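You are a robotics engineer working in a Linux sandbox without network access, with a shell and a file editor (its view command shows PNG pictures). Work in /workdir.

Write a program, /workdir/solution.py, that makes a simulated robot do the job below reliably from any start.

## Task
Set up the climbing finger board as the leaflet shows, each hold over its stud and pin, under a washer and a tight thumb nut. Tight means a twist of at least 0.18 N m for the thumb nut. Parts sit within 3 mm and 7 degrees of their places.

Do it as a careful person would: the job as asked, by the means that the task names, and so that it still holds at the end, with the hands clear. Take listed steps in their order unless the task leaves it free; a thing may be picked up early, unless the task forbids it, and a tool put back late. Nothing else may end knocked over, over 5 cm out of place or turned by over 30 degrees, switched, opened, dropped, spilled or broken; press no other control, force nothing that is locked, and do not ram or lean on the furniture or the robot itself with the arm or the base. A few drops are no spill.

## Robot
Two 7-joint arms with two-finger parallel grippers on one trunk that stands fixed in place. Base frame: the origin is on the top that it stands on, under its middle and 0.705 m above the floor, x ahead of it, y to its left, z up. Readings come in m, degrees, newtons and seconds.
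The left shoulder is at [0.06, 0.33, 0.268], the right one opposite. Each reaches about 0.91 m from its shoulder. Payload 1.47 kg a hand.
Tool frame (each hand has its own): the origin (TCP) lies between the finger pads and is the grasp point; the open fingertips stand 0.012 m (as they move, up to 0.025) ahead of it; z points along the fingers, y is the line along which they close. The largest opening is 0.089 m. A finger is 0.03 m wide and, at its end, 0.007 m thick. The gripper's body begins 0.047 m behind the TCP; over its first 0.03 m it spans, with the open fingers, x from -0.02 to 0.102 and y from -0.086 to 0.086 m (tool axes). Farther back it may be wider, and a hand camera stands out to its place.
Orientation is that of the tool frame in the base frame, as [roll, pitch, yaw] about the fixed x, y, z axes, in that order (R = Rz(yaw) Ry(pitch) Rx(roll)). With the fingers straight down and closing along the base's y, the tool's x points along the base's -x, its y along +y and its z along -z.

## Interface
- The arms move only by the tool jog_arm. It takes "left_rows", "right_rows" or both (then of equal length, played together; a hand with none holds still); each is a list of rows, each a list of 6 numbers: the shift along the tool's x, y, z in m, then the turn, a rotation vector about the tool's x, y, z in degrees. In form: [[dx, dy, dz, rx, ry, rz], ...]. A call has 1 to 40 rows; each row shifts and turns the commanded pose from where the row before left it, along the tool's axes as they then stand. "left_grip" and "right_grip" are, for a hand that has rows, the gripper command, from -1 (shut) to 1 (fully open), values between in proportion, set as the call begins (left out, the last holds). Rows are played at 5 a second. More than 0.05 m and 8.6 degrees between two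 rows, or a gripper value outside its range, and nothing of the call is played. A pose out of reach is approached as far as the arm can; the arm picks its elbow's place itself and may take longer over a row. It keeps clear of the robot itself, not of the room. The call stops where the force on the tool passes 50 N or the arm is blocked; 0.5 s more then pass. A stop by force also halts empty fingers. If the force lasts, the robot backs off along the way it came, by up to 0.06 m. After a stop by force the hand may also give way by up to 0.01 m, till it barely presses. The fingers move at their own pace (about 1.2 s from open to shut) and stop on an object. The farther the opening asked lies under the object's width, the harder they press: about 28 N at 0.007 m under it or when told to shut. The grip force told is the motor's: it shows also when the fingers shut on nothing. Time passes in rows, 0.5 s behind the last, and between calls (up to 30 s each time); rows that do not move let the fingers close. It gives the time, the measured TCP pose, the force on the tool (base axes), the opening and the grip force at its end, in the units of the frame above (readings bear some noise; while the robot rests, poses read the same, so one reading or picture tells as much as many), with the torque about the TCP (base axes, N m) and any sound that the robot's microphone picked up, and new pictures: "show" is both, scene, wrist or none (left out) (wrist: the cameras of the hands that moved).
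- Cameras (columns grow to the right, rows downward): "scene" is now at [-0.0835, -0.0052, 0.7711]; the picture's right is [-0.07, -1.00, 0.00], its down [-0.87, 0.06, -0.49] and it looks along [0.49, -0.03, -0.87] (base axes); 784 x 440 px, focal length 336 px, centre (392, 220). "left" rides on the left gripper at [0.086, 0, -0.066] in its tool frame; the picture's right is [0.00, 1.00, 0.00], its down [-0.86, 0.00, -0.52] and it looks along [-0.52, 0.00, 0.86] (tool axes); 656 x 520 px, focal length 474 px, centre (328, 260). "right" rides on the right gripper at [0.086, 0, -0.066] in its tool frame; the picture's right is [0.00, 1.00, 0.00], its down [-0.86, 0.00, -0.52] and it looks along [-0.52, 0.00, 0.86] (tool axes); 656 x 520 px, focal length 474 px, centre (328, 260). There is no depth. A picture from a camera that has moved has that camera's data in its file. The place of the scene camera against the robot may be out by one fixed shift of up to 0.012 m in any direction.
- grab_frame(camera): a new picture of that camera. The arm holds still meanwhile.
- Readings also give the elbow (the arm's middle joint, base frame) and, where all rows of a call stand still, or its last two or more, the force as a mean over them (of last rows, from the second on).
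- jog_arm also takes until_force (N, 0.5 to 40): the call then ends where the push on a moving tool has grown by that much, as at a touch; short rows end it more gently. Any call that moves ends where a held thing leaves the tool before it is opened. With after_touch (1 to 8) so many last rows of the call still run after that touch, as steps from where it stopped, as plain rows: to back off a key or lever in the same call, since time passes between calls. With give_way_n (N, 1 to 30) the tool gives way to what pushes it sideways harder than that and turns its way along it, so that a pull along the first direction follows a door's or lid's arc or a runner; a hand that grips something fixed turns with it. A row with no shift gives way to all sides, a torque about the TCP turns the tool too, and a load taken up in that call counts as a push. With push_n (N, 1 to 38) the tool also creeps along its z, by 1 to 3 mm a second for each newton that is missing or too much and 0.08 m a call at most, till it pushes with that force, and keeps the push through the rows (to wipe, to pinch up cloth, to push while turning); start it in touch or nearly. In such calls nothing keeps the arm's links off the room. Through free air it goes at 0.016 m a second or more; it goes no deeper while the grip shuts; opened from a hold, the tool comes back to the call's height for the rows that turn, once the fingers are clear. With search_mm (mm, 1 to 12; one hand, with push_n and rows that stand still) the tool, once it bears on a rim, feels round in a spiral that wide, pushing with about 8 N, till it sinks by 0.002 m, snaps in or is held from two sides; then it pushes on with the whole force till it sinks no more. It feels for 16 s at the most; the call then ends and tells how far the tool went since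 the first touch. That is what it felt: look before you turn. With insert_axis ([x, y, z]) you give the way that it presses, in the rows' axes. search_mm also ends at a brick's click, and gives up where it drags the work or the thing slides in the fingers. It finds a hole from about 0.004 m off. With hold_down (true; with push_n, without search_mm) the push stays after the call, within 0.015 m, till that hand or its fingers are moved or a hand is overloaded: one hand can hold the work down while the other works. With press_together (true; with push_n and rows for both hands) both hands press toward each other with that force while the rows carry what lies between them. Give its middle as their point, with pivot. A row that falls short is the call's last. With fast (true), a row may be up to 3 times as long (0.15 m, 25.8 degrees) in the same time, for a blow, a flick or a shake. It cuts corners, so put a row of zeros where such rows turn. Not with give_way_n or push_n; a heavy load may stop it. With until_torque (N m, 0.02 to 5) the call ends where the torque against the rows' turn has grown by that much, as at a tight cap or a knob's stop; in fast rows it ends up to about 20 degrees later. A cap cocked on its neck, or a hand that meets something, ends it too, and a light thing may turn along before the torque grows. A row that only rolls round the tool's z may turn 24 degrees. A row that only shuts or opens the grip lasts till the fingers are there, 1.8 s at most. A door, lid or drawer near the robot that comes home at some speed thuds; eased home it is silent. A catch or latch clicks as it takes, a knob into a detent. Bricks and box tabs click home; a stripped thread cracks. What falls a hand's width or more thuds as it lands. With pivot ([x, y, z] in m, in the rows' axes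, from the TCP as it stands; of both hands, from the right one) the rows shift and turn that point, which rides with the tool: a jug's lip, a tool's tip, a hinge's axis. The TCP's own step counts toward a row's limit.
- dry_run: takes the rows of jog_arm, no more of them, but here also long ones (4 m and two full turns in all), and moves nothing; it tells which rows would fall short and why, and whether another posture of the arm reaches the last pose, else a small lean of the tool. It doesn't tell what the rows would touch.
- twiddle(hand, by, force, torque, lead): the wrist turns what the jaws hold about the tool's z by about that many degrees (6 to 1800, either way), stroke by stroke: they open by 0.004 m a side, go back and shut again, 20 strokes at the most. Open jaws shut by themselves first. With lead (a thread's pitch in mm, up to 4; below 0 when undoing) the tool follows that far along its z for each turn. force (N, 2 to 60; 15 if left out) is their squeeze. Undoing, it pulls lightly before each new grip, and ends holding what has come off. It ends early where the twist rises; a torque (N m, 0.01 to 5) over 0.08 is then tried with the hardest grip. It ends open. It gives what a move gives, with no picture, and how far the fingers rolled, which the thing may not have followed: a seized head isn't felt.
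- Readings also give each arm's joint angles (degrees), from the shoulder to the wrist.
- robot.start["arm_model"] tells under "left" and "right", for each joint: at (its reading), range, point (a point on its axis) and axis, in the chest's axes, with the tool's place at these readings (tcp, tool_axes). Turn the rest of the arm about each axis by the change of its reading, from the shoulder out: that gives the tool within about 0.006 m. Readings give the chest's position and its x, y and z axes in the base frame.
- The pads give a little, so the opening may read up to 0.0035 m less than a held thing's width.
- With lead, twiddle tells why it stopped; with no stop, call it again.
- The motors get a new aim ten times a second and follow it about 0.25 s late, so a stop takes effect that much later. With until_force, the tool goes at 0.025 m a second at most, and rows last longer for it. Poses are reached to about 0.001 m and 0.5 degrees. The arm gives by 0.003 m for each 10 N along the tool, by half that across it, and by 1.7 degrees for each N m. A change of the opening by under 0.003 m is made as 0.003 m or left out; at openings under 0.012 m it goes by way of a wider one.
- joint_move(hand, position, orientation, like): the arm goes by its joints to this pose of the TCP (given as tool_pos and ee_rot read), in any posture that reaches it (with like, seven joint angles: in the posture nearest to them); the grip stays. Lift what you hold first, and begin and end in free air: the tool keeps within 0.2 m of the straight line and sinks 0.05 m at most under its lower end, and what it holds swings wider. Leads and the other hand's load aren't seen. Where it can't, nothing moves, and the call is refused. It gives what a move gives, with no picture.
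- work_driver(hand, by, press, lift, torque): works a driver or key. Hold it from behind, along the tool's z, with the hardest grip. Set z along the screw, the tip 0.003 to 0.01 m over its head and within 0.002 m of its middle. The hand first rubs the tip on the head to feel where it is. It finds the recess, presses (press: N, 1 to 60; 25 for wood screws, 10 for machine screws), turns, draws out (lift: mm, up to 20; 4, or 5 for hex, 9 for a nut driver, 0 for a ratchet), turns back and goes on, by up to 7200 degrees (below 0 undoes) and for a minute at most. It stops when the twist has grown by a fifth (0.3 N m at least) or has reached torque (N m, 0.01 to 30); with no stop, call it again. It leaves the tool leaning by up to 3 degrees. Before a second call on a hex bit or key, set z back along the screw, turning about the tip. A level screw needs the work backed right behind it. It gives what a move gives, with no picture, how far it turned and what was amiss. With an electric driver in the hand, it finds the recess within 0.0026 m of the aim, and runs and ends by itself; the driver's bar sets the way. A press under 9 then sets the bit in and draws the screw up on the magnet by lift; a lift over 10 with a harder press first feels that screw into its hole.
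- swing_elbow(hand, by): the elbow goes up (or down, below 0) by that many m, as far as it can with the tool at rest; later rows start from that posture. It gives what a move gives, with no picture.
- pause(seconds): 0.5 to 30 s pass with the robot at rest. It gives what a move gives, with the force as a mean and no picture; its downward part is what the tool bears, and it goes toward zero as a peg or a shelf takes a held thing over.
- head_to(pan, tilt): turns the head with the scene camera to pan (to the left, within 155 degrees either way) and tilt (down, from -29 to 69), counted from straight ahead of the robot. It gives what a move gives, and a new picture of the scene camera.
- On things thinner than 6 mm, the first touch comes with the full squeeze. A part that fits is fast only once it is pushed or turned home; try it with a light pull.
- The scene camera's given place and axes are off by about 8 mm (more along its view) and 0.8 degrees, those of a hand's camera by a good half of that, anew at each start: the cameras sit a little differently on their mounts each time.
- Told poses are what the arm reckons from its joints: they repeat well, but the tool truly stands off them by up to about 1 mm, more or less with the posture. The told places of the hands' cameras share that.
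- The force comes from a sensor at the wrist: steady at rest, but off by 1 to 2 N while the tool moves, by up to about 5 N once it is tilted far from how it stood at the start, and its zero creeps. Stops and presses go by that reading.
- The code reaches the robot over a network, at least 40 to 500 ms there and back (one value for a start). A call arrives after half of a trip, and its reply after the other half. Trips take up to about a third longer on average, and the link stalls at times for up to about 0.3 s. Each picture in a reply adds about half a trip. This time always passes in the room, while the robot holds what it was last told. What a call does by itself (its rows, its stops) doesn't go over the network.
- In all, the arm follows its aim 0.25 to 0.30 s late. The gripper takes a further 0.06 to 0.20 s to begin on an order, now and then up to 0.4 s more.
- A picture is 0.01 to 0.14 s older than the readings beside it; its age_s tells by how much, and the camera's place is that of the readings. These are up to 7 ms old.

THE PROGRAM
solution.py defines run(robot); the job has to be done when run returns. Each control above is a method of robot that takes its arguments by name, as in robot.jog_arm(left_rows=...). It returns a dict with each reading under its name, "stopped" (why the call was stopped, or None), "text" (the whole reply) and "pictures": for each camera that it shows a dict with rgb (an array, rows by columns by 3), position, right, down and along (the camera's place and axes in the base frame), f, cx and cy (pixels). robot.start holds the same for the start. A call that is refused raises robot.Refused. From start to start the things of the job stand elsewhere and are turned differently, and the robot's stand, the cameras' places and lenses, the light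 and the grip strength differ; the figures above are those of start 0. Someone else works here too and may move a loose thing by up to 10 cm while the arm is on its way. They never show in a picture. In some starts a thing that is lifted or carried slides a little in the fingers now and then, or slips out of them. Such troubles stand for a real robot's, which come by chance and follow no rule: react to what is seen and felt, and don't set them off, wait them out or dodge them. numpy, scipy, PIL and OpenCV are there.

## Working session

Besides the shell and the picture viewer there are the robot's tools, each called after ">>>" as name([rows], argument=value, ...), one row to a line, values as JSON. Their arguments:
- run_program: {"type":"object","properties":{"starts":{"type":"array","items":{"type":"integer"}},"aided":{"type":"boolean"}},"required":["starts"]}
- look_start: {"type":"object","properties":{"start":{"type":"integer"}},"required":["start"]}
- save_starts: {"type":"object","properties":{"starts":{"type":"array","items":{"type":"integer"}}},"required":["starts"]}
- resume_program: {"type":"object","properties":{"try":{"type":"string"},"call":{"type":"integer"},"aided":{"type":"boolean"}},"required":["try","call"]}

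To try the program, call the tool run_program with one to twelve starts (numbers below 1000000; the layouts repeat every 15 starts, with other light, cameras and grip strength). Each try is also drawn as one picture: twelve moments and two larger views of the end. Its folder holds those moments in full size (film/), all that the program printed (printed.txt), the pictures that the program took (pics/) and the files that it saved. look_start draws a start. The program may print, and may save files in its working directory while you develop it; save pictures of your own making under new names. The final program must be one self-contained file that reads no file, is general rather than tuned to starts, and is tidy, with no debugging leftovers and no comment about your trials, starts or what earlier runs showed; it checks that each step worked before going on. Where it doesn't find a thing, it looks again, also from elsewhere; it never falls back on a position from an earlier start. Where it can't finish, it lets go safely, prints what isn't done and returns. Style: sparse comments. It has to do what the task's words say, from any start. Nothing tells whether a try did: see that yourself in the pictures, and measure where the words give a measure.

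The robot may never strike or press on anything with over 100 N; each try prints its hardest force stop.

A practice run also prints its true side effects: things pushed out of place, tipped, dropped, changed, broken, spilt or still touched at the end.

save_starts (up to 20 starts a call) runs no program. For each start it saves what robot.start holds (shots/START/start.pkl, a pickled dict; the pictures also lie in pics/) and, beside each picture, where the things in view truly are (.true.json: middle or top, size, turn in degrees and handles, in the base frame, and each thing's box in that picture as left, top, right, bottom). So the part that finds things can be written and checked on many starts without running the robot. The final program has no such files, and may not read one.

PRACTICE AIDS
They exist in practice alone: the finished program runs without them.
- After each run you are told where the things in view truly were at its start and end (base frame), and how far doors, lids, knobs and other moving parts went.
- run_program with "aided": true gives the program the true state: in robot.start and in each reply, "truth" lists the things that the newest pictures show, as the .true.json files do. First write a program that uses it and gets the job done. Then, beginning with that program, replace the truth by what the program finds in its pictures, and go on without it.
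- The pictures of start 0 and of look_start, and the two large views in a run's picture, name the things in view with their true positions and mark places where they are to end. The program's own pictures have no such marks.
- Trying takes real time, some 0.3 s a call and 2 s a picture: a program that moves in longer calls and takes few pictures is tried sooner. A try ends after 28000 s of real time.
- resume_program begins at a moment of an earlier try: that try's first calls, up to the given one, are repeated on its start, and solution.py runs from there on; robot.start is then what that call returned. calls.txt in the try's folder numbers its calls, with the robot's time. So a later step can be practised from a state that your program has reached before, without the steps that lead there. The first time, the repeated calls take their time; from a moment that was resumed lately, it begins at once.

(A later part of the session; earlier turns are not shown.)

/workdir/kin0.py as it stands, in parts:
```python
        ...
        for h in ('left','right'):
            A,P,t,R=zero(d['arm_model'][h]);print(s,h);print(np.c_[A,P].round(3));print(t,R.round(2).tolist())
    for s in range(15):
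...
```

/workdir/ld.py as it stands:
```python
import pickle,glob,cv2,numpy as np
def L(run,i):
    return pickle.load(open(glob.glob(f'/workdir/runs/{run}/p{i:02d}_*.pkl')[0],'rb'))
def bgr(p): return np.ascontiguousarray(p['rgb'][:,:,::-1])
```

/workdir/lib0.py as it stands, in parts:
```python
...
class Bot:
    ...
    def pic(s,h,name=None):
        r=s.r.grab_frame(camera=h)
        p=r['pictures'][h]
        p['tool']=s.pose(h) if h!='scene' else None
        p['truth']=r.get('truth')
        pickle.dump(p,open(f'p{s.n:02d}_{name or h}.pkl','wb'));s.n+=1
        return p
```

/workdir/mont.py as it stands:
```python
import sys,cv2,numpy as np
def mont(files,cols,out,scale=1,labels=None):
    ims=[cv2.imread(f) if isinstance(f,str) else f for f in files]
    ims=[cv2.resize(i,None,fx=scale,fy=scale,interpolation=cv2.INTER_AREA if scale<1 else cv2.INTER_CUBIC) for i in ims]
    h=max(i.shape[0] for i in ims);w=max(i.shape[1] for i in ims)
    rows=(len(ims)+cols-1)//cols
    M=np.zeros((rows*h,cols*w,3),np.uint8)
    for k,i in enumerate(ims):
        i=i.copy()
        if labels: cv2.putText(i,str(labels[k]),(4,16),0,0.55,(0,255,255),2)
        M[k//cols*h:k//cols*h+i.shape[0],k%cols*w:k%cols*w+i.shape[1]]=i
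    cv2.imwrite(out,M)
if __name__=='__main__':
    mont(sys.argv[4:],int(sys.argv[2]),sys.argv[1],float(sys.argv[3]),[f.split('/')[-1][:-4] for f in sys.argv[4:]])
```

View /workdir/runs/004_start9/film.png

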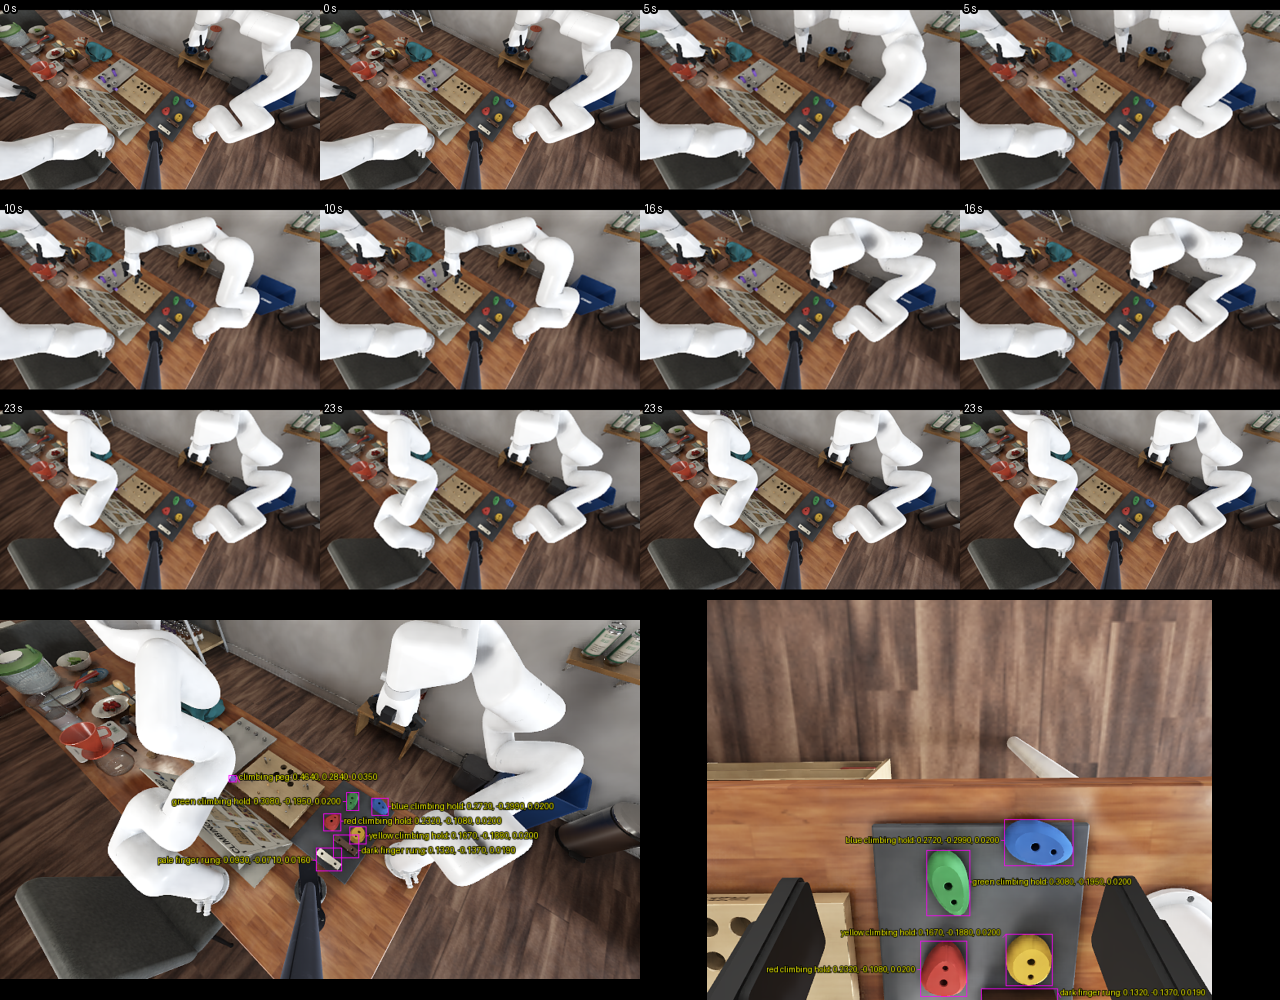

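```bash
cd /workdir; cat >> ld.py <<'E'
np.set_printoptions(precision=4,suppress=True,linewidth=170)
def S(i): return pickle.load(open(f'/workdir/shots/{i}/start.pkl','rb'))
def proj(p,X):
    d=np.atleast_2d(X)-p['position'];z=d@p['along']
    return np.c_[p['cx']+p['f']*(d@p['right'])/z,p['cy']+p['f']*(d@p['down'])/z]
def back(p,u,v,z):
    d=p['along']+p['right']*(u-p['cx'])/p['f']+p['down']*(v-p['cy'])/p['f']
    return p['position']+d*(z-p['position'][2])/d[2]
def uv(X): X=np.asarray(X);return np.array([(X[0]+X[1])/2**.5,(X[1]-X[0])/2**.5,X[2]])
def xy(U): return np.array([(U[0]-U[1])/2**.5,(U[0]+U[1])/2**.5,U[2]])
E
python3 -c "
from ld import *
p=S(0)['pictures']['scene']
for n,(u,v,z) in dict(top1=(279,315,.265),top2=(135,165,.265),bot1=(356,290,0),bot2=(250,191,0),base=(293,355,0),base2=(186,238,0),t1=(292,66,0),t2=(560,330,0),t3=(540,365,0),t4=(245,410,0),t5=(20,130,0)).items(): print(n,uv(back(p,u,v,z)))
"
cat > solution.py <<'E'
import sys,os
sys.path.insert(0,'/workdir')
from lib0 import *
def run(robot):
    b=Bot(robot)
    def look(h,c,t,name=None):
        c=np.array(c);a=np.array(t)-c;a/=np.linalg.norm(a);r=np.cross([0,0,1.],a);r/=np.linalg.norm(r);d=np.cross(a,r)
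        R=np.c_[r,d,a]@np.array([[0,1,0],[-.856,0,-.517],[-.517,0,.856]])
        R=Rot.from_matrix(R).as_matrix()
        p=c-R@[.086,0,-.066]
        b.last=robot.joint_move(hand=h,position=list(p),orientation=list(Rot.from_matrix(R).as_euler('xyz',degrees=True)),like=[30,30,0,80,0,60,90])
        print(b.last['text'].split('\n')[0],b.last['right_joint angles'],b.last['left_joint angles'])
        b.pic(h)
        pickle.dump({k:v for k,v in b.last.items() if k!='pictures'},open(f'r{b.n-1}.pkl','wb'))
    look('right',[0.55,-0.15,0.42],[0.15,0.35,0.33])
    look('right',[0.25,-0.2,0.5],[0.1,0.35,0.33])
    b.last=robot.joint_move(hand='left',position=[0.6,0.33,0.25],orientation=[180,0,180],like=[0,20,0,80,0,80,0])
    print(b.last['text'])
    look('right',[0.25,-0.2,0.5],[0.2,0.35,0.33])
    look('right',[0.55,-0.2,0.42],[0.25,0.35,0.33])
E
```

```text
top1 [0.1436 0.0749 0.265 ]
top2 [0.5694 0.0726 0.265 ]
bot1 [ 0.1605 -0.0716  0.    ]
bot2 [ 0.5763 -0.081   0.    ]
base [0.1626 0.1202 0.    ]
base2 [0.5821 0.1155 0.    ]
t1 [ 0.8964 -0.5069  0.    ]
t2 [-0.2444 -0.3039  0.    ]
t3 [-0.2465 -0.2105  0.    ]
t4 [0.1562 0.2509 0.    ]
t5 [1.2961 0.2459 0.    ]
```

>>> run_program(starts=[3])

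```text
start 3: the program ran to its end; ended at 20 s after 9 calls; force stops 0; side effects: fb green on the floor; fb leaflet is still touched; picture: runs/005_start3/film.png
truly, at the start (base frame, m): red climbing hold middle [0.253, -0.106, 0.02], turned 53.0 degrees; thick washer middle [0.683, 0.148, 0.018], turned 45.0 degrees; blue climbing hold middle [0.278, -0.263, 0.02], turned 132.0 degrees; thick washer middle [0.724, 0.19, 0.018], turned 45.0 degrees; yellow climbing hold middle [0.166, -0.187, 0.02], turned 45.0 degrees; thick washer middle [0.765, 0.231, 0.018], turned 45.0 degrees; green climbing hold middle [0.413, -0.196, 0.019], turned 8.0 degrees; thick washer middle [0.806, 0.272, 0.018], turned 45.0 degrees; dark finger rung middle [0.175, -0.069, 0.019], turned 45.0 degrees; pale finger rung middle [0.092, -0.071, 0.016], turned 45.0 degrees; climbing peg middle [0.509, 0.297, 0.044], turned 129.0 degrees; climbing peg middle [0.786, 0.321, 0.044], turned 144.0 degrees; climbing peg middle [0.657, 0.346, 0.044], turned -132.0 degrees; thumb nut middle [0.658, 0.108, 0.01], turned -78.0 degrees; thumb nut middle [0.63, 0.187, 0.017], turned 108.0 degrees; thumb nut middle [0.583, 0.247, 0.017], turned 169.0 degrees
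truly, at the end (base frame, m): red climbing hold middle [0.279, -0.121, 0.02], turned 47.0 degrees; thick washer middle [0.717, 0.136, 0.018], turned 47.0 degrees; blue climbing hold middle [0.289, -0.279, 0.02], turned 126.0 degrees; thick washer middle [0.756, 0.179, 0.018], turned 47.0 degrees; thick washer middle [0.795, 0.222, 0.018], turned 47.0 degrees; green climbing hold middle [0.311, -0.315, -0.694], turned -160.0 degrees; thick washer middle [0.835, 0.264, 0.018], turned 47.0 degrees; climbing peg middle [0.537, 0.277, 0.044], turned 132.0 degrees; climbing peg middle [0.813, 0.313, 0.044], turned 147.0 degrees; climbing peg middle [0.683, 0.332, 0.044], turned -129.0 degrees; thumb nut middle [0.664, 0.11, 0.008], turned -91.0 degrees; thumb nut middle [0.662, 0.173, 0.017], turned 111.0 degrees; thumb nut middle [0.612, 0.231, 0.017], turned 171.0 degrees; thumb nut middle [0.589, 0.331, 0.017], turned 43.0 degrees; fixings board middle [0.685, 0.285, 0.012], turned 47.0 degrees; finger board leaflet middle [0.319, 0.271, 0.139], turned 47.0 degrees
time_s: 5.6 [-14.6, 21.3, 33.7, 69.9, 37.6, 108.1, 77.9] [42.3, -32.7, -22.9, 128.8, -12.2, 82.1, -155.5]
time_s: 8.5 [14.3, -44.1, 1.3, 118.5, 44.3, 101.5, 100.9] [42.3, -32.7, -22.9, 128.8, -12.2, 82.1, -155.5]
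time_s: 15.2
left_tool_pos: [0.5834, 0.2909, 0.2955]
left_ee_rot: [176.4, 2.2, 161.8]
left_wrist_force: [0.1, 0.6, 0.1]
left_ft_torque: [-0.08, 0.01, -0.01]
left_grip_width: 0.0889
left_gripper_force: 0.0
left_joint angles: [-117.6, -75.1, 62.6, 92.8, 71.9, 111.3, 123.7]
left_elbow: [0.2302, 0.1059, 0.3668]
right_tool_pos: [0.2215, -0.0957, 0.5088]
right_ee_rot: [179.8, 42.2, -74.7]
right_wrist_force: [0.2, 0.5, 0.4]
right_ft_torque: [-0.09, 0.04, 0.03]
right_grip_width: 0.0889
right_gripper_force: 0.1
right_joint angles: [14.2, -43.9, 1.4, 118.3, 44.3, 101.6, 100.8]
right_elbow: [-0.0999, -0.3689, 0.5161]
the left upper arm leant on something, up to 35 N
chest position: [0.0, 0.0, 0.268]
chest axes: [[1.0, 0.0, 0.0001], [0.0, 1.0, 0.0], [-0.0001, 0.0, 1.0]]
heard: thud, thud
hardest press of base, trunk or arm so far: 37 N
stops so far: 1
stopped (left hand): the arm was blocked (upper arm on something outside); the commanded pose is now the measured one
time_s: 16.4 [18.1, -45.9, 0.9, 120.6, 41.1, 92.8, 110.5] [-117.5, -75.2, 62.6, 92.9, 71.9, 111.3, 123.7]
time_s: 19.3 [-11.9, 13.9, 19.5, 77.3, 44.2, 106.1, 75.9] [-117.5, -75.2, 62.6, 92.9, 71.9, 111.3, 123.7]
```

```bash
cd /workdir; cat > kin1.py <<'E'
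import numpy as np
from scipy.spatial.transform import Rotation as Rot
def rz(a): c,s=np.cos(a),np.sin(a);return np.array([[c,-s,0],[s,c,0],[0,0,1]])
def ry(a): c,s=np.cos(a),np.sin(a);return np.array([[c,0,s],[0,1,0],[-s,0,c]])
OFF=np.array([[0,0,0],[0,0,0],[0,0,.293],[.0525,0,0],[-.0775,0,.3425],[0,0,0],[-.076,0,.097]])
def frames(h,q):
    s=-1 if h=='left' else 1
    q=np.radians(q);R=np.eye(3);p=np.array([.06,-.33*s,.268]);F=[]
    for i in range(7):
        p=p+R@OFF[i];R=R@(ry(q[i]) if i%2 else rz(s*q[i]));F.append((p,R))
    F.append((p+R@[0,0,.1497],R@np.diag([-1,-1,1])))
    return F
E
python3 -c "
from ld import *
from kin1 import *
from mont import mont
ims=[]
for i in range(4):
    p=L('005_start3',i);r=pickle.load(open(f'runs/005_start3/r{i}.pkl','rb'));im=bgr(p)
    F=frames('left',r['left_joint angles']);print(F[-1][0],r['left_tool_pos'])
    for k,(o,R) in enumerate(F):
        for a,c in zip(range(3),[(0,0,255),(0,200,0),(255,0,0)]):
            q=proj(p,[o,o+R[:,a]*.1]).astype(int);cv2.line(im,tuple(q[0]),tuple(q[1]),c,1)
        cv2.putText(im,str(k+1),tuple(q[0]),0,.5,(0,0,0),2)
    ims.append(im[::-1,::-1])
mont(ims,2,'v/a.png',1.3)
"
```

```text
[0.3805 0.2629 0.3211] [0.3806, 0.2632, 0.321]
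[0.3805 0.2629 0.3211] [0.3806, 0.263, 0.321]
[0.5833 0.2908 0.2951] [0.5833, 0.2909, 0.2952]
[0.5833 0.2908 0.2951] [0.5832, 0.2902, 0.2951]
```

View /workdir/v/a.png

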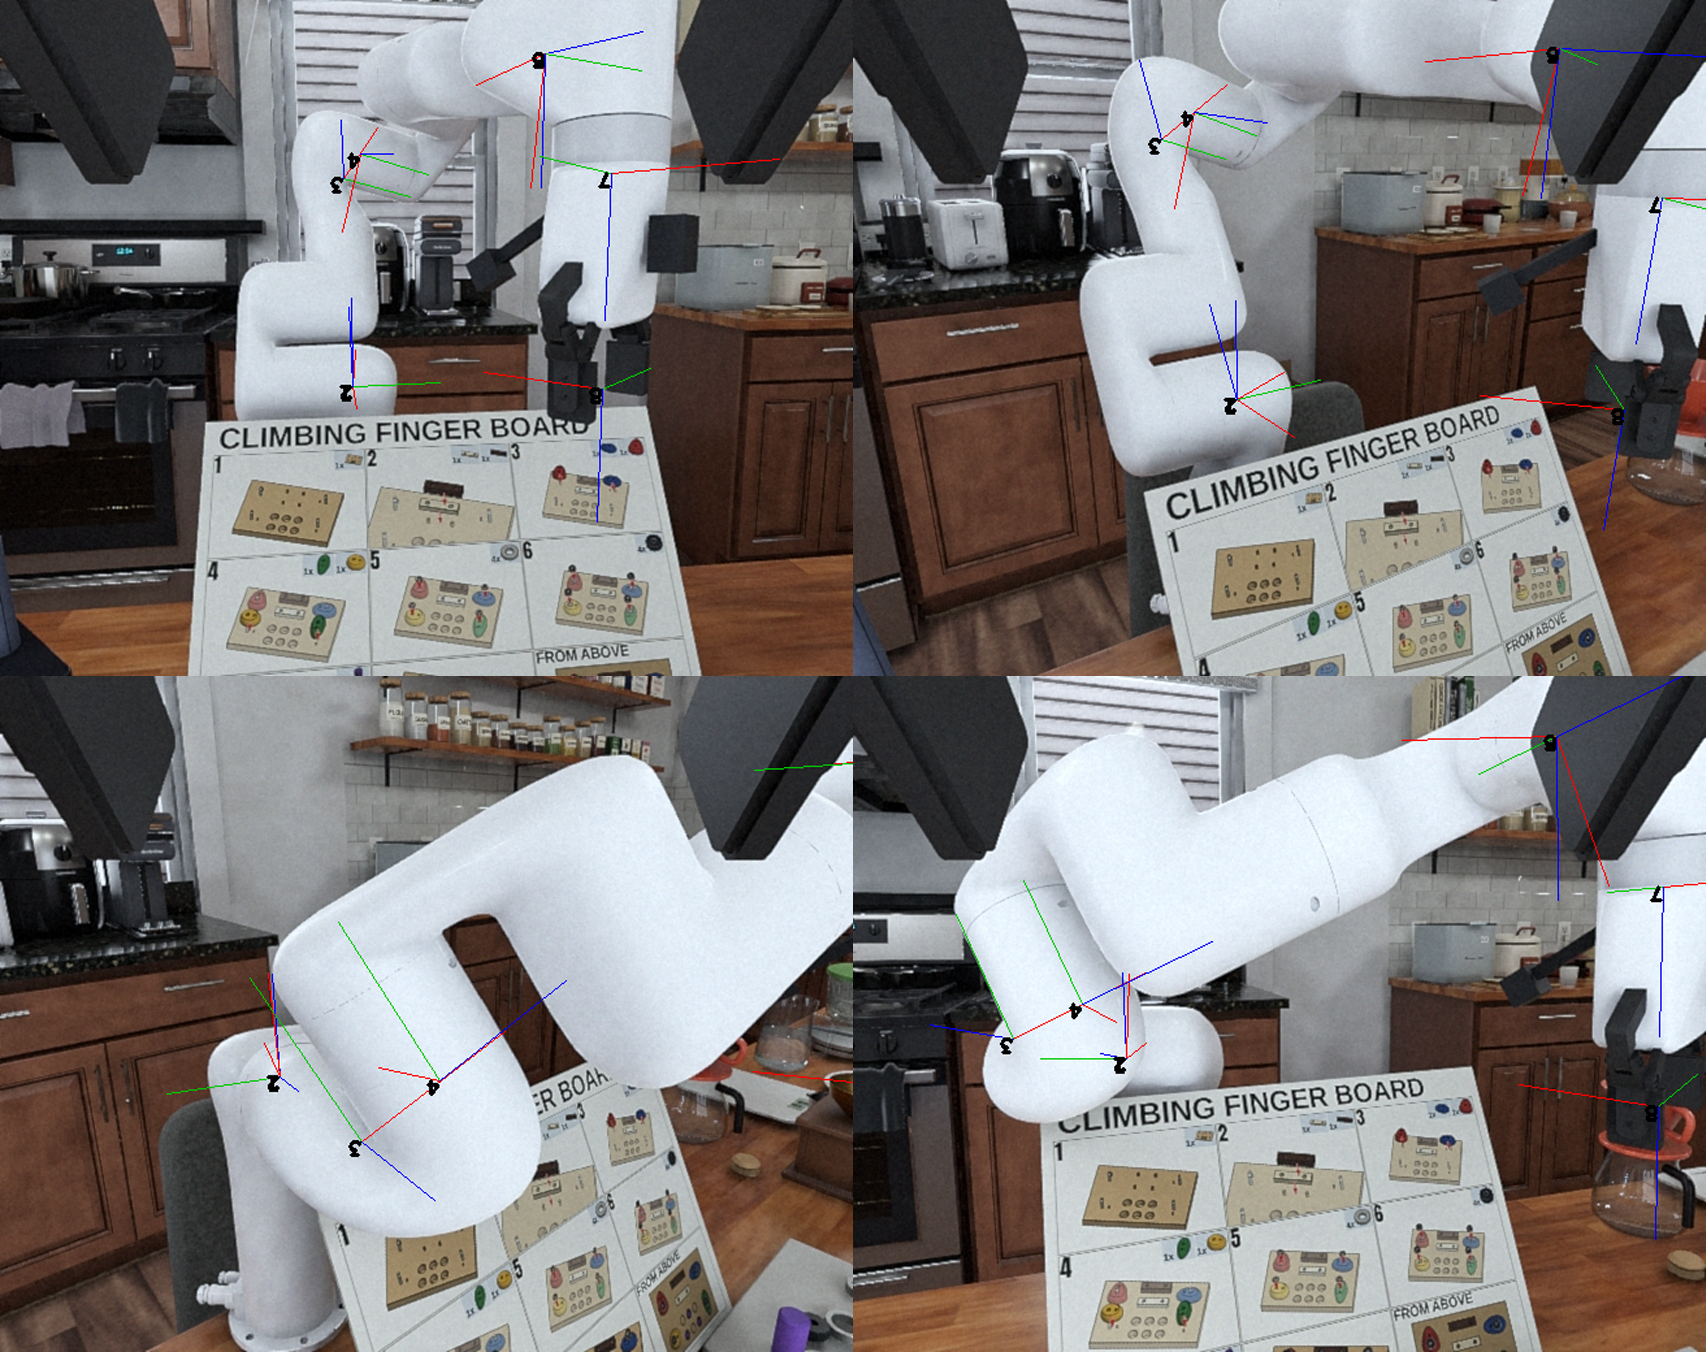

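```bash
cd /workdir; cat >> ld.py <<'E'
def ray(p,u,v):
    d=p['along']+p['right']*(u-p['cx'])/p['f']+p['down']*(v-p['cy'])/p['f'];return d/np.linalg.norm(d)
def tri(obs):
    A=np.zeros((3,3));b=np.zeros(3)
    for p,u,v in obs:
        d=ray(p,u,v);M=np.eye(3)-np.outer(d,d);A+=M;b+=M@p['position']
    return np.linalg.solve(A,b)
E
cat > caps.py <<'E'
import numpy as np
# frame index, a, b, radius (left arm)
CAPS=[(0,(0,0,-.27),(0,0,0),.05),
(1,(0,0,0),(0,-.09,0),.052),
(1,(0,-.09,0),(0,-.09,.10),.052),
(1,(0,-.09,.10),(0,0,.10),.052),
(1,(0,0,.10),(0,0,.2),.047),
(2,(0,0,-.09),(.0525,-.025,0),.047),
(3,(0,-.025,0),(0,.085,0),.046),
(3,(0,.085,0),(-.0775,.075,.085),.046),
(3,(-.0775,.075,.085),(-.0775,0,.09),.047),
(3,(-.0775,0,.09),(-.0775,0,.2),.047),
(4,(0,0,-.14),(0,-.06,0),.042),
(5,(0,-.06,0),(0,.03,0),.042),
(5,(0,.02,0),(-.076,0,-.01),.042),
(5,(-.076,0,-.02),(-.076,0,.08),.043),
(7,(0,0,-.14),(0,0,-.085),.042),
(7,(.04,0,-.115),(.092,0,-.072),.02),
(7,(-.055,0,-.115),(-.055,0,-.10),.025),
]
E
cat > t.py <<'E'
from ld import *
from kin1 import *
from caps import *
from mont import mont
P=[L('005_start3',i) for i in range(4)]
f=lambda i,x,y:(P[i],655-(x%853)/1.3,519-(y%676)/1.3)
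print(uv(tri([f(0,205,422),f(1,1145,492)])),uv(tri([f(0,646,407),f(1,1536,387)])))
ims=[]
for i in range(4):
    p=P[i];r=pickle.load(open(f'runs/005_start3/r{i}.pkl','rb'));im=bgr(p)
    F=frames('left',r['left_joint angles'])
    for k,a,b,rad in CAPS:
        o,R=F[k];m=np.zeros(im.shape[:2],np.uint8)
        for t in np.linspace(0,1,20):
            X=o+R@(np.array(a)*(1-t)+np.array(b)*t);q=proj(p,X)[0];z=(X-p['position'])@p['along']
            cv2.circle(m,tuple(q.astype(int)),int(rad*p['f']/z),1,-1)
        cv2.drawContours(im,cv2.findContours(m,0,1)[0],-1,(0,0,255) if k%2 else (0,160,0),1)
    ims.append(im[::-1,::-1])
mont(ims,2,'v/a.png',1.3)
E
python3 t.py
```

```text
[0.1438 0.0695 0.2651] [0.5676 0.0741 0.2626]
```

View /workdir/v/a.png

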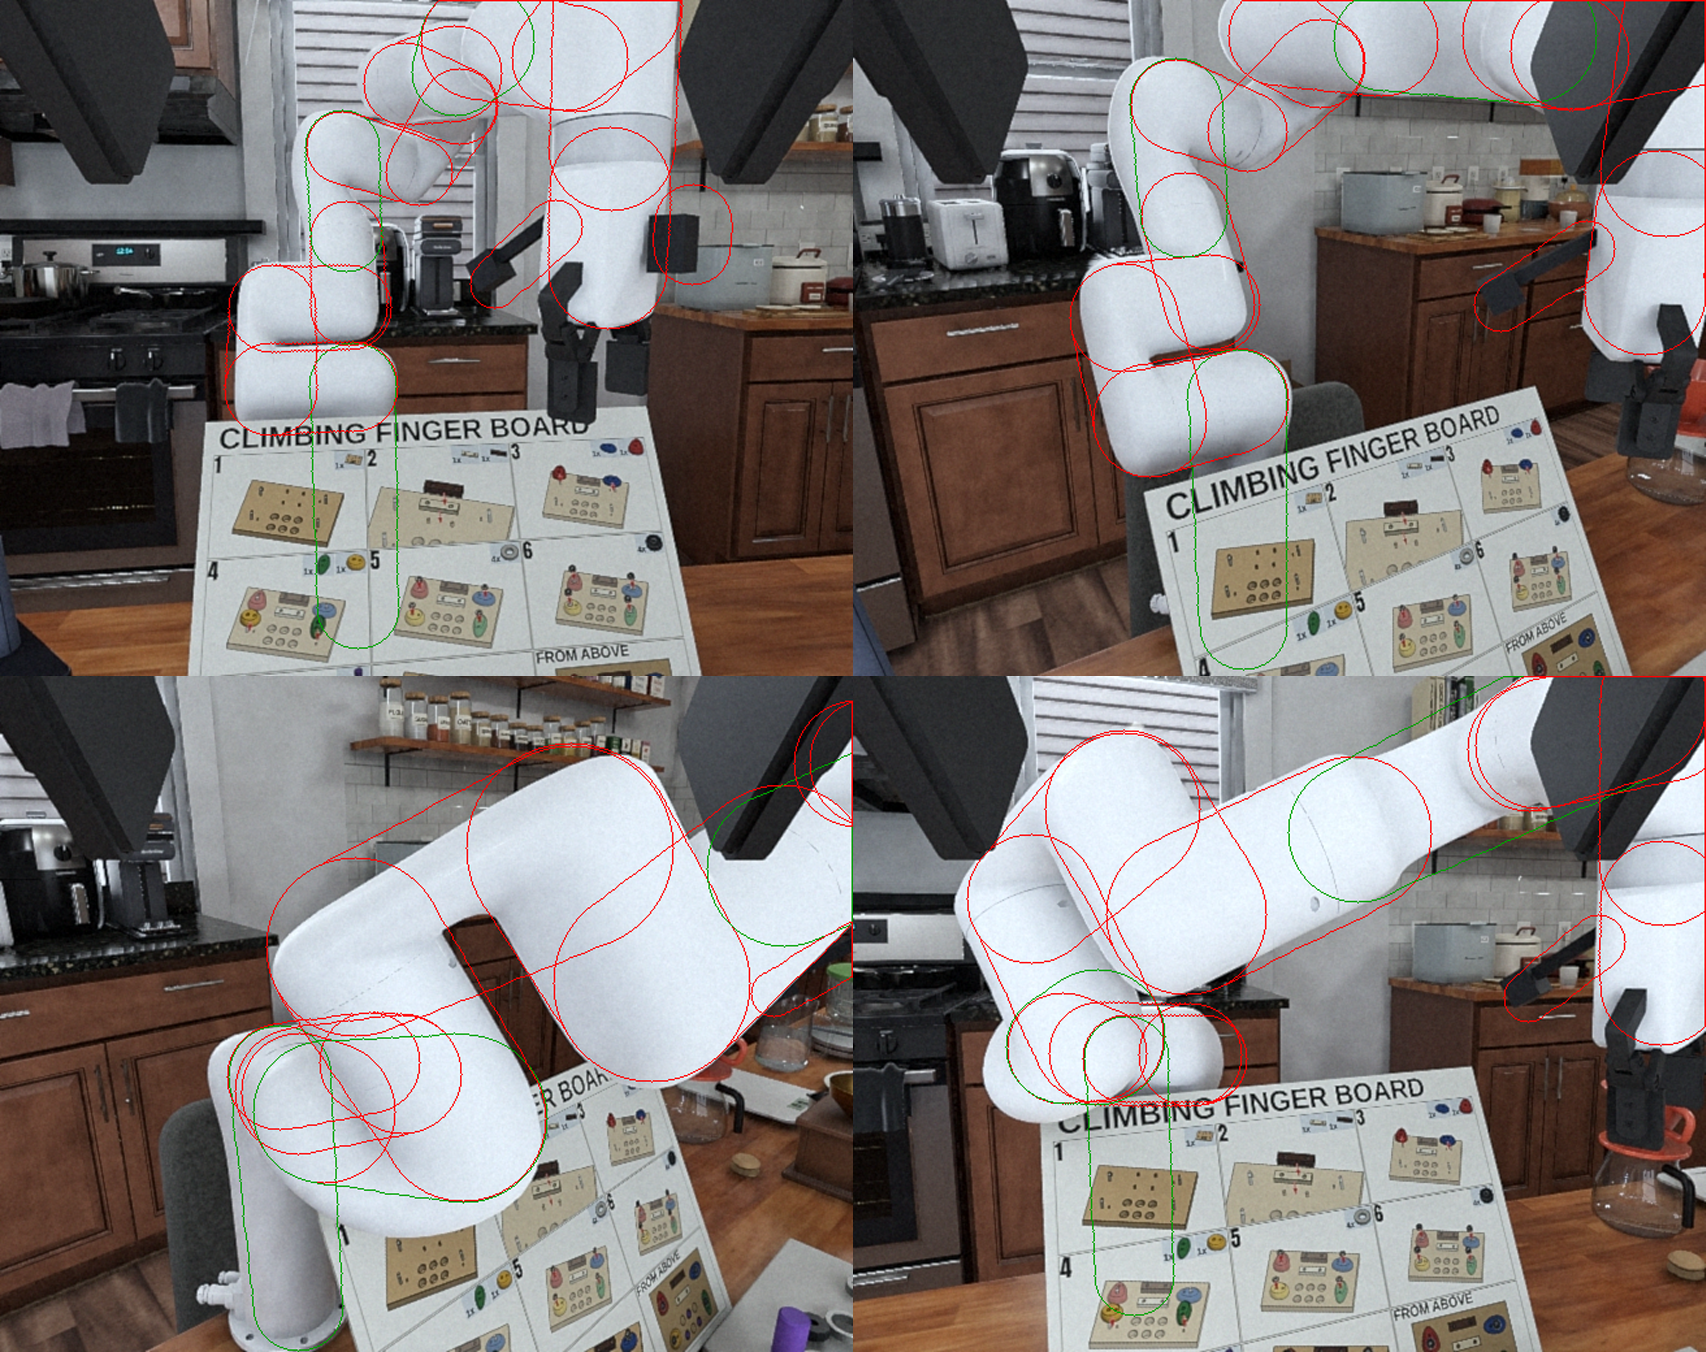

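```bash
cd /workdir; mkdir -p src; cat > src/a_geom.py <<'E'
"""Sets up the climbing finger board as its leaflet shows."""
from dataclasses import dataclass, field

import cv2
import numpy as np
from scipy import ndimage
from scipy.optimize import least_squares
from scipy.spatial import ConvexHull, cKDTree
from scipy.spatial.transform import Rotation

MM = 0.001
UP = np.array([0.0, 0.0, 1.0])


class Trouble(Exception):
    """A step went wrong in a way that a fresh attempt may mend."""


# ---------------------------------------------------------------- geometry

def turn(axis, degrees):
    """Rotation about a coordinate axis; takes arrays of angles."""
    a = np.radians(degrees)
    i, j = (axis + 1) % 3, (axis + 2) % 3
    R = np.zeros(np.shape(a) + (3, 3))
    R[..., axis, axis] = 1
    R[..., i, i] = R[..., j, j] = np.cos(a)
    R[..., j, i] = np.sin(a)
    R[..., i, j] = -np.sin(a)
    return R


def pose(R=None, p=(0, 0, 0)):
    T = np.eye(4)
    if R is not None:
        T[:3, :3] = R
    T[:3, 3] = p
    return T


def flat_pose(x, y, z, yaw=0.0):
    return pose(turn(2, yaw), (x, y, z))


def inv(T):
    return pose(T[:3, :3].T, -T[:3, :3].T @ T[:3, 3])


def apply(T, points):
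    return np.asarray(points) @ T[:3, :3].T + T[:3, 3]


def shifted(T, by):
    return pose(T[:3, :3], T[:3, 3] + by)


def nudged(T, x):
    """T shifted by x[:3] and turned about its origin by the rotation vector x[3:], in its parent's axes."""
    return pose(cv2.Rodrigues(np.asarray(x[3:6], float))[0] @ T[:3, :3], T[:3, 3] + x[:3])


def rotvec(R):
    return Rotation.from_matrix(R).as_rotvec()


def unit(v):
    return v / np.maximum(np.linalg.norm(v, axis=-1, keepdims=True), 1e-12)


def angle_between(a, b):
    return np.degrees(np.arccos(np.clip(unit(a) @ unit(b), -1, 1)))


def turn_between(A, B):
    return np.degrees(np.arccos(np.clip((np.sum(A[:3, :3] * B[:3, :3]) - 1) / 2, -1, 1)))


def distance(A, B):
    return np.linalg.norm(A[:3, 3] - B[:3, 3])


def heading(v):
    return np.degrees(np.arctan2(v[1], v[0]))


def wrapped(degrees):
    return (degrees + 180) % 360 - 180


def swing(a, b):
    """The least rotation that takes direction a to direction b."""
    return Rotation.align_vectors([unit(np.asarray(b, float))], [unit(np.asarray(a, float))])[0].as_matrix()


def hand_down(yaw, lean=0.0):
    """Tool axes with the camera's side heading yaw; a positive lean swings the fingers toward that side."""
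    return turn(2, yaw) @ turn(0, 180) @ turn(1, lean)


def circle(radius, count, centre=(0, 0, 0)):
    a = (np.arange(count) + 0.5) * 2 * np.pi / count
    return np.c_[radius * np.cos(a), radius * np.sin(a), 0 * a] + centre


def rigid_fit(model, seen):
    """Flat pose that lays the model's points on the seen ones, and each point's miss."""
    a, b = model[:, 0] + 1j * model[:, 1], seen[:, 0] + 1j * seen[:, 1]
    spin = np.exp(1j * np.angle(np.vdot(a - a.mean(), b - b.mean())))
    shift = b.mean() - spin * a.mean()
    return flat_pose(shift.real, shift.imag, 0, np.degrees(np.angle(spin))), np.abs(spin * a + shift - b)


E
cat > src/b_kin.py <<'E'
# ---------------------------------------------------------------- the arms' build

LINKS = np.array([[0, 0, 0], [0, 0, 0], [0, 0, .293], [.0525, 0, 0], [-.0775, 0, .3425], [0, 0, 0], [-.076, 0, .097]])
FLANGE_TO_TCP = 0.1497
FULL_OPENING = 0.089

# Joint frame, two ends and radius of the capsules that cover the left arm; the right one mirrors it.
CAPSULES = [
    (1, (0, 0, 0), (0, -.09, 0), .056), (1, (0, -.09, 0), (0, -.09, .10), .06),
    (1, (0, -.09, .10), (0, 0, .10), .06), (1, (0, 0, .10), (0, 0, .2), .05),
    (2, (0, 0, -.09), (.04, -.035, 0), .052), (3, (0, -.025, 0), (0, .085, 0), .048),
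    (3, (0, .085, 0), (-.0775, .075, .085), .048), (3, (-.0775, .075, .085), (-.0775, 0, .09), .049),
    (3, (-.0775, 0, .09), (-.0775, 0, .2), .048), (4, (0, 0, -.14), (0, -.06, 0), .043),
    (5, (0, -.06, 0), (0, .03, 0), .043), (5, (0, .02, 0), (-.076, 0, -.01), .043),
    (5, (-.076, 0, -.02), (-.076, 0, .08), .043),
    (7, (0, 0, -.14), (0, 0, -.085), .042), (7, (.04, 0, -.115), (.09, 0, -.072), .022),
    (7, (-.045, 0, -.12), (-.045, 0, -.10), .025),
    (7, (0, -.06, -.055), (0, .06, -.055), .026), (7, (0, -.03, -.01), (0, .03, -.01), .025),
]


def beads(a, b, spacing=0.035):
    return np.linspace(a, b, int(np.linalg.norm(np.subtract(b, a)) / spacing) + 2)


def tip_reach(opening):
    """How far the fingertips stand ahead of the TCP; they swing on 55 mm links."""
    return 0.055 * np.sqrt(1 - ((opening - 0.018) / 0.11) ** 2) - 0.030


class Kinematics:
    def __init__(self, hand, start):
        model = start["arm_model"][hand]
        self.sense = np.sign(model["axis"][0][2])
        self.shoulder = np.add(model["point"][0], start["chest position"])
        self.limits = np.array(model["range"])
        balls = [(k, c, r) for k, a, b, r in CAPSULES for c in beads(a, b)]
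        self.link = np.array([b[0] for b in balls])
        self.centre = np.array([b[1] for b in balls]) * [1, -self.sense, 1]
        self.radius = np.array([b[2] for b in balls])

    def frames(self, q):
        """Origins and axes of the seven joint frames and the tool, for postures q of shape (n, 7)."""
        p, R = np.tile(self.shoulder, (len(q), 1)), np.tile(np.eye(3), (len(q), 1, 1))
        origins, axes = [], []
        for i in range(7):
            p = p + R @ LINKS[i]
            R = R @ (turn(1, q[:, i]) if i % 2 else turn(2, self.sense * q[:, i]))
            origins.append(p)
            axes.append(R)
        return np.stack(origins + [p + R[:, :, 2] * FLANGE_TO_TCP], 1), np.stack(axes + [R * [-1, -1, 1]], 1)

    def tool(self, q):
        p, R = self.frames(np.array([q], float))
        return pose(R[0, 7], p[0, 7])

    def balls(self, q):
        p, R = self.frames(q)
        return p[:, self.link] + np.einsum("nkij,kj->nki", R[:, self.link], self.centre)

    def slack(self, q):
        """Degrees to the nearest joint limit, a stretched elbow counting as one."""
        return np.minimum(np.minimum(q - self.limits[:, 0], self.limits[:, 1] - q).min(-1), q[..., 3] - 28)

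    def postures(self, T, wrist=np.arange(-171.0, 172, 3)):
        """All postures that reach T with the last joint at one of the given angles."""
        R6 = (T[:3, :3] * [-1, -1, 1]) @ turn(2, -self.sense * wrist)
        d = T[:3, 3] - T[:3, 2] * FLANGE_TO_TCP - R6 @ LINKS[6] - self.shoulder
        upper, fore = LINKS[2] + LINKS[3], LINKS[4]
        a, b = np.linalg.norm(upper), np.linalg.norm(fore)
        bend = ((d ** 2).sum(1) - a * a - b * b) / (2 * a * b)
        q4 = np.degrees(np.arccos(np.clip(bend, -1, 1))) + angle_between(upper, fore)
        R34 = turn(1, q4)
        w = unit(upper + R34 @ fore)
        t = np.cross([0, 1, 0], w)
        e, y6 = unit(d), R6[:, :, 1]
        along = (e * y6).sum(1)
        across = y6 - along[:, None] * e
        size = np.linalg.norm(across, axis=1) * (R34[:, :, 2] * t).sum(1)
        c = -(R34[:, :, 2] * w).sum(1) * along / np.where(np.abs(size) < 1e-9, 1e-9, size)
        ok = (np.abs(bend) < 1) & (np.abs(c) < 1)
        found = []
        for side in (1, -1):
            s = side * np.sqrt(np.clip(1 - c * c, 0, 1))
            tw = c[:, None] * unit(across) + s[:, None] * np.cross(e, unit(across))
            R3 = np.stack([e, tw, np.cross(e, tw)], 2) @ np.stack([w, t, np.cross(w, t)], 1)
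            M = (R3 @ R34).transpose(0, 2, 1) @ R6
            for flip in (1, -1):
                q = np.degrees(np.c_[
                    self.sense * np.arctan2(flip * R3[:, 1, 2], flip * R3[:, 0, 2]),
                    flip * np.arccos(np.clip(R3[:, 2, 2], -1, 1)),
                    self.sense * np.arctan2(flip * R3[:, 2, 1], -flip * R3[:, 2, 0]),
                    np.radians(q4),
                    self.sense * np.arctan2(-M[:, 0, 1], M[:, 1, 1]),
                    np.arctan2(-M[:, 2, 0], M[:, 2, 2]),
                    np.radians(wrist)])
                found.append(q[ok & (self.slack(q) > 0)])
        return np.vstack(found)

    def follow(self, q, T, steps=6):
        """Postures along the straight tool path to T with the least joint motion, from each of the postures q."""
        q, path = np.array(q, float), []
        for k in range(steps + 1):
            p, R = self.frames(q)
            axes = np.stack([R[:, i, :, 1] if i % 2 else self.sense * R[:, i, :, 2] for i in range(7)], 1)
            J = np.concatenate([np.cross(axes, p[:, 7:] - p[:, :7]), axes], 2)
            miss = np.c_[T[:3, 3] - p[:, 7], rotvec(T[:3, :3] @ R[:, 7].transpose(0, 2, 1))]
            pull = np.linalg.solve(J.transpose(0, 2, 1) @ J + 1e-6 * np.eye(6), miss[:, :, None])
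            q = q + np.degrees(J @ pull)[:, :, 0] / max(steps - k, 1)
            path.append(q)
        return np.stack(path, 1)


E
cat > t.py <<'E'
exec(open('src/a_geom.py').read()+open('src/b_kin.py').read())
from ld import *
import time
s=S(0);KL=Kinematics('left',s);KR=Kinematics('right',s)
f=lambda i,u,v:(S(i)['pictures']['scene'],u,v)
print('mast',tri([f(1,265,328),f(8,225,268),f(12,160,222),f(14,150,265)]),tri([f(1,115,175),f(8,122,115),f(13,155,178)]),tri([f(1,200,265),f(8,170,190)]))
q=np.array(s['left_joint angles']);T=KL.tool(q);t=time.time();Q=KL.postures(T);print(len(Q),time.time()-t,max(np.abs(KL.tool(x)-T).max() for x in Q))
# controller model check
def chk(K,q0,p,R,q1): print(K.follow([q0],pose(R,p),30)[0,-1].round(1),q1)
chk(KL,s['left_joint angles'],[.45,.45,.35],hand_down(180),[75.5,-48.6,-59.2,107.5,-40.5,99.7,-160.7])
chk(KL,[74.2,-47.5,-59.2,108.0,-39.7,98.7,-161.5],[.65,.29,.25],hand_down(225,20),[148.9,-54.3,-114.7,54.6,-29.8,102.8,-115.6])
chk(KR,[-26.4,5.7,56.6,101.2,-5.2,75.8,-58.7],[.45,.05,.3],hand_down(0),[2.9,19.3,50.1,87.8,-14.7,80.0,54.1])
chk(KR,[5.3,22.1,46.2,99.7,4.9,63.1,92.1],[.4228,.2428,.16],hand_down(-45,-15),[31.7,49.7,36.8,65.5,-13.5,68.3,106.2])
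chk(KR,[48.1,27.0,25.4,81.9,-38.5,89.8,123.4],[.25,-.17,.3],hand_down(-45,15),[38.6,-46.7,10.8,143.2,-7.2,83.7,92.0])
chk(KR,[114.1,44.8,-70.3,84.3,10.7,80.1,93.1],[.25,-.17,.3],hand_down(-45,15),[164.0,71.0,-140.4,142.2,26.2,91.4,50.8])
def leaf(B):
    u=(B[...,0]+B[...,1])/2**.5;v=(B[...,1]-B[...,0])/2**.5;z=B[...,2]
    P=np.stack([v,z],-1);a=np.array([-.075,0]);b=np.array([.073,.265]);c=np.array([.118,0])
    def seg(a,b):
        t=np.clip((P-a)@(b-a)/((b-a)@(b-a)),0,1);return np.linalg.norm(P-a-t[...,None]*(b-a),axis=-1)
    d=np.minimum(seg(a,b),seg(b,c))
    return np.hypot(d,np.maximum(np.abs(u-.357)-.213,0))
for p in [(.683,.148),(.806,.272),(.878,.268),(.798,.168),(.71,.097),(.574,.518),(.75,.43),(.47,.29)]:
    out=[]
    for lean in (-45,-20,0,10,20,30,45,60):
        best=(-1,None)
        az=heading(np.array(p)-[.06,.33])
        for yaw in (az,):
            Q=KL.postures(pose(hand_down(yaw,lean),(*p,.035)))
            Q=Q[KL.slack(Q)>6]
            if len(Q):
                B=KL.balls(Q);c=(leaf(B)-KL.radius).min(1);low=(B[:,KL.link<6,2]-KL.radius[KL.link<6]).min(1);c=np.where(low>.06,c,-1);i=c.argmax();best=(c[i],Q[i])
        if best[1] is not None: out.append(f'{lean}:{best[0]*1000:.0f}{best[1].round().astype(int).tolist()}')
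    print(p,' '.join(out))
E
python3 t.py
```

```text
mast [ 0.0374 -0.0124  0.1129] [-0.1527  0.0332  0.7397] [-0.0368 -0.0424  0.4851]
179 0.0016350746154785156 2.4621960286602684e-15
[  75.4  -48.8  -59.   107.8  -40.9   99.7 -160.4] [75.5, -48.6, -59.2, 107.5, -40.5, 99.7, -160.7]
[ 148.5  -54.2 -114.6   55.3  -29.6  102.3 -115.6] [148.9, -54.3, -114.7, 54.6, -29.8, 102.8, -115.6]
[  3.   18.6  49.8  88.5 -14.4  79.6  53.9] [2.9, 19.3, 50.1, 87.8, -14.7, 80.0, 54.1]
[ 32.1  49.4  35.9  65.4 -12.6  68.4 105.9] [31.7, 49.7, 36.8, 65.5, -13.5, 68.3, 106.2]
[ 40.5 -47.    9.5 143.8  -8.1  83.3  92.9] [38.6, -46.7, 10.8, 143.2, -7.2, 83.7, 92.0]
[ 187.    56.8 -149.5  143.7   11.    84.    70.4] [164.0, 71.0, -140.4, 142.2, 26.2, 91.4, 50.8]
(0.683, 0.148) 0:32[167, -58, -136, 77, -42, 62, 21] 10:44[163, -52, -137, 90, -47, 46, 27] 20:51[156, -51, -134, 99, -63, 34, 39] 30:52[162, -46, -146, 104, -74, 16, 54] 45:55[153, -51, -137, 105, -129, 19, 99] 60:55[155, -48, -138, 110, -167, 30, 138]
(0.806, 0.272) 10:0[-169, -66, 165, 50, 16, 55, -6] 20:26[167, -60, -153, 69, -35, 37, 18] 30:36[164, -57, -154, 80, -48, 21, 30] 45:31[158, -60, -150, 80, -100, 11, 75] 60:38[161, -58, -152, 81, -161, 16, 138]
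(0.878, 0.268) 30:-9[-169, -73, 165, 47, 21, 32, -9] 45:-5[-166, -69, 169, 63, 41, 5, -30] 60:-14[-165, -74, 168, 47, 137, 0, -123]
(0.798, 0.168) 10:-10[-161, -70, 164, 44, 18, 58, -6] 20:7[-159, -59, 167, 67, 18, 35, -9] 30:16[168, -61, -146, 76, -57, 26, 33] 45:19[166, -61, -151, 79, -98, 11, 72] 60:28[169, -60, -152, 78, -159, 15, 135]
(0.71, 0.097) 0:11[-168, -59, -166, 60, -14, 62, 6] 10:19[-150, -51, 165, 79, 16, 43, -9] 20:35[166, -56, -137, 88, -57, 36, 33] 30:40[165, -54, -140, 94, -73, 23, 48] 45:41[162, -55, -140, 95, -120, 16, 90] 60:42[162, -54, -139, 100, -163, 26, 132]
(0.574, 0.518) -20:61[150, -45, -166, 83, -10, 73, 6] 0:61[101, -105, -77, 104, -102, 106, 42] 10:61[147, -50, -156, 78, 154, -47, -162] 20:61[153, -40, -167, 93, 162, -29, -165] 30:52[126, -41, -129, 119, 84, -31, -93] 45:-11[34, 39, -49, 126, 146, 22, -120] 60:-14[89, -57, -118, 135, -169, 43, 120]
(0.75, 0.43) 0:31[164, -61, -165, 56, -14, 64, 6] 10:57[143, -62, -134, 74, -50, 54, 24] 20:61[124, -83, -101, 84, -94, 64, 39] 30:61[117, -91, -95, 93, -112, 62, 45] 45:61[112, -90, -103, 100, -131, 48, 60] 60:61[112, -84, -111, 102, -157, 38, 87]
(0.47, 0.29) -45:29[148, -57, -129, 91, -30, 98, 24] -20:28[-126, -33, 129, 120, 28, 62, -21] 0:26[107, -50, -101, 136, -65, 56, 45] 10:24[-158, -8, 165, 150, 8, 13, -6] 20:16[19, 9, -4, 154, 42, -4, -33] 30:8[159, -13, -160, 139, -155, 1, 147] 45:-16[-110, -15, 122, 151, 169, 24, -156] 60:-41[-66, 93, 61, 161, 1, -88, -84]
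```

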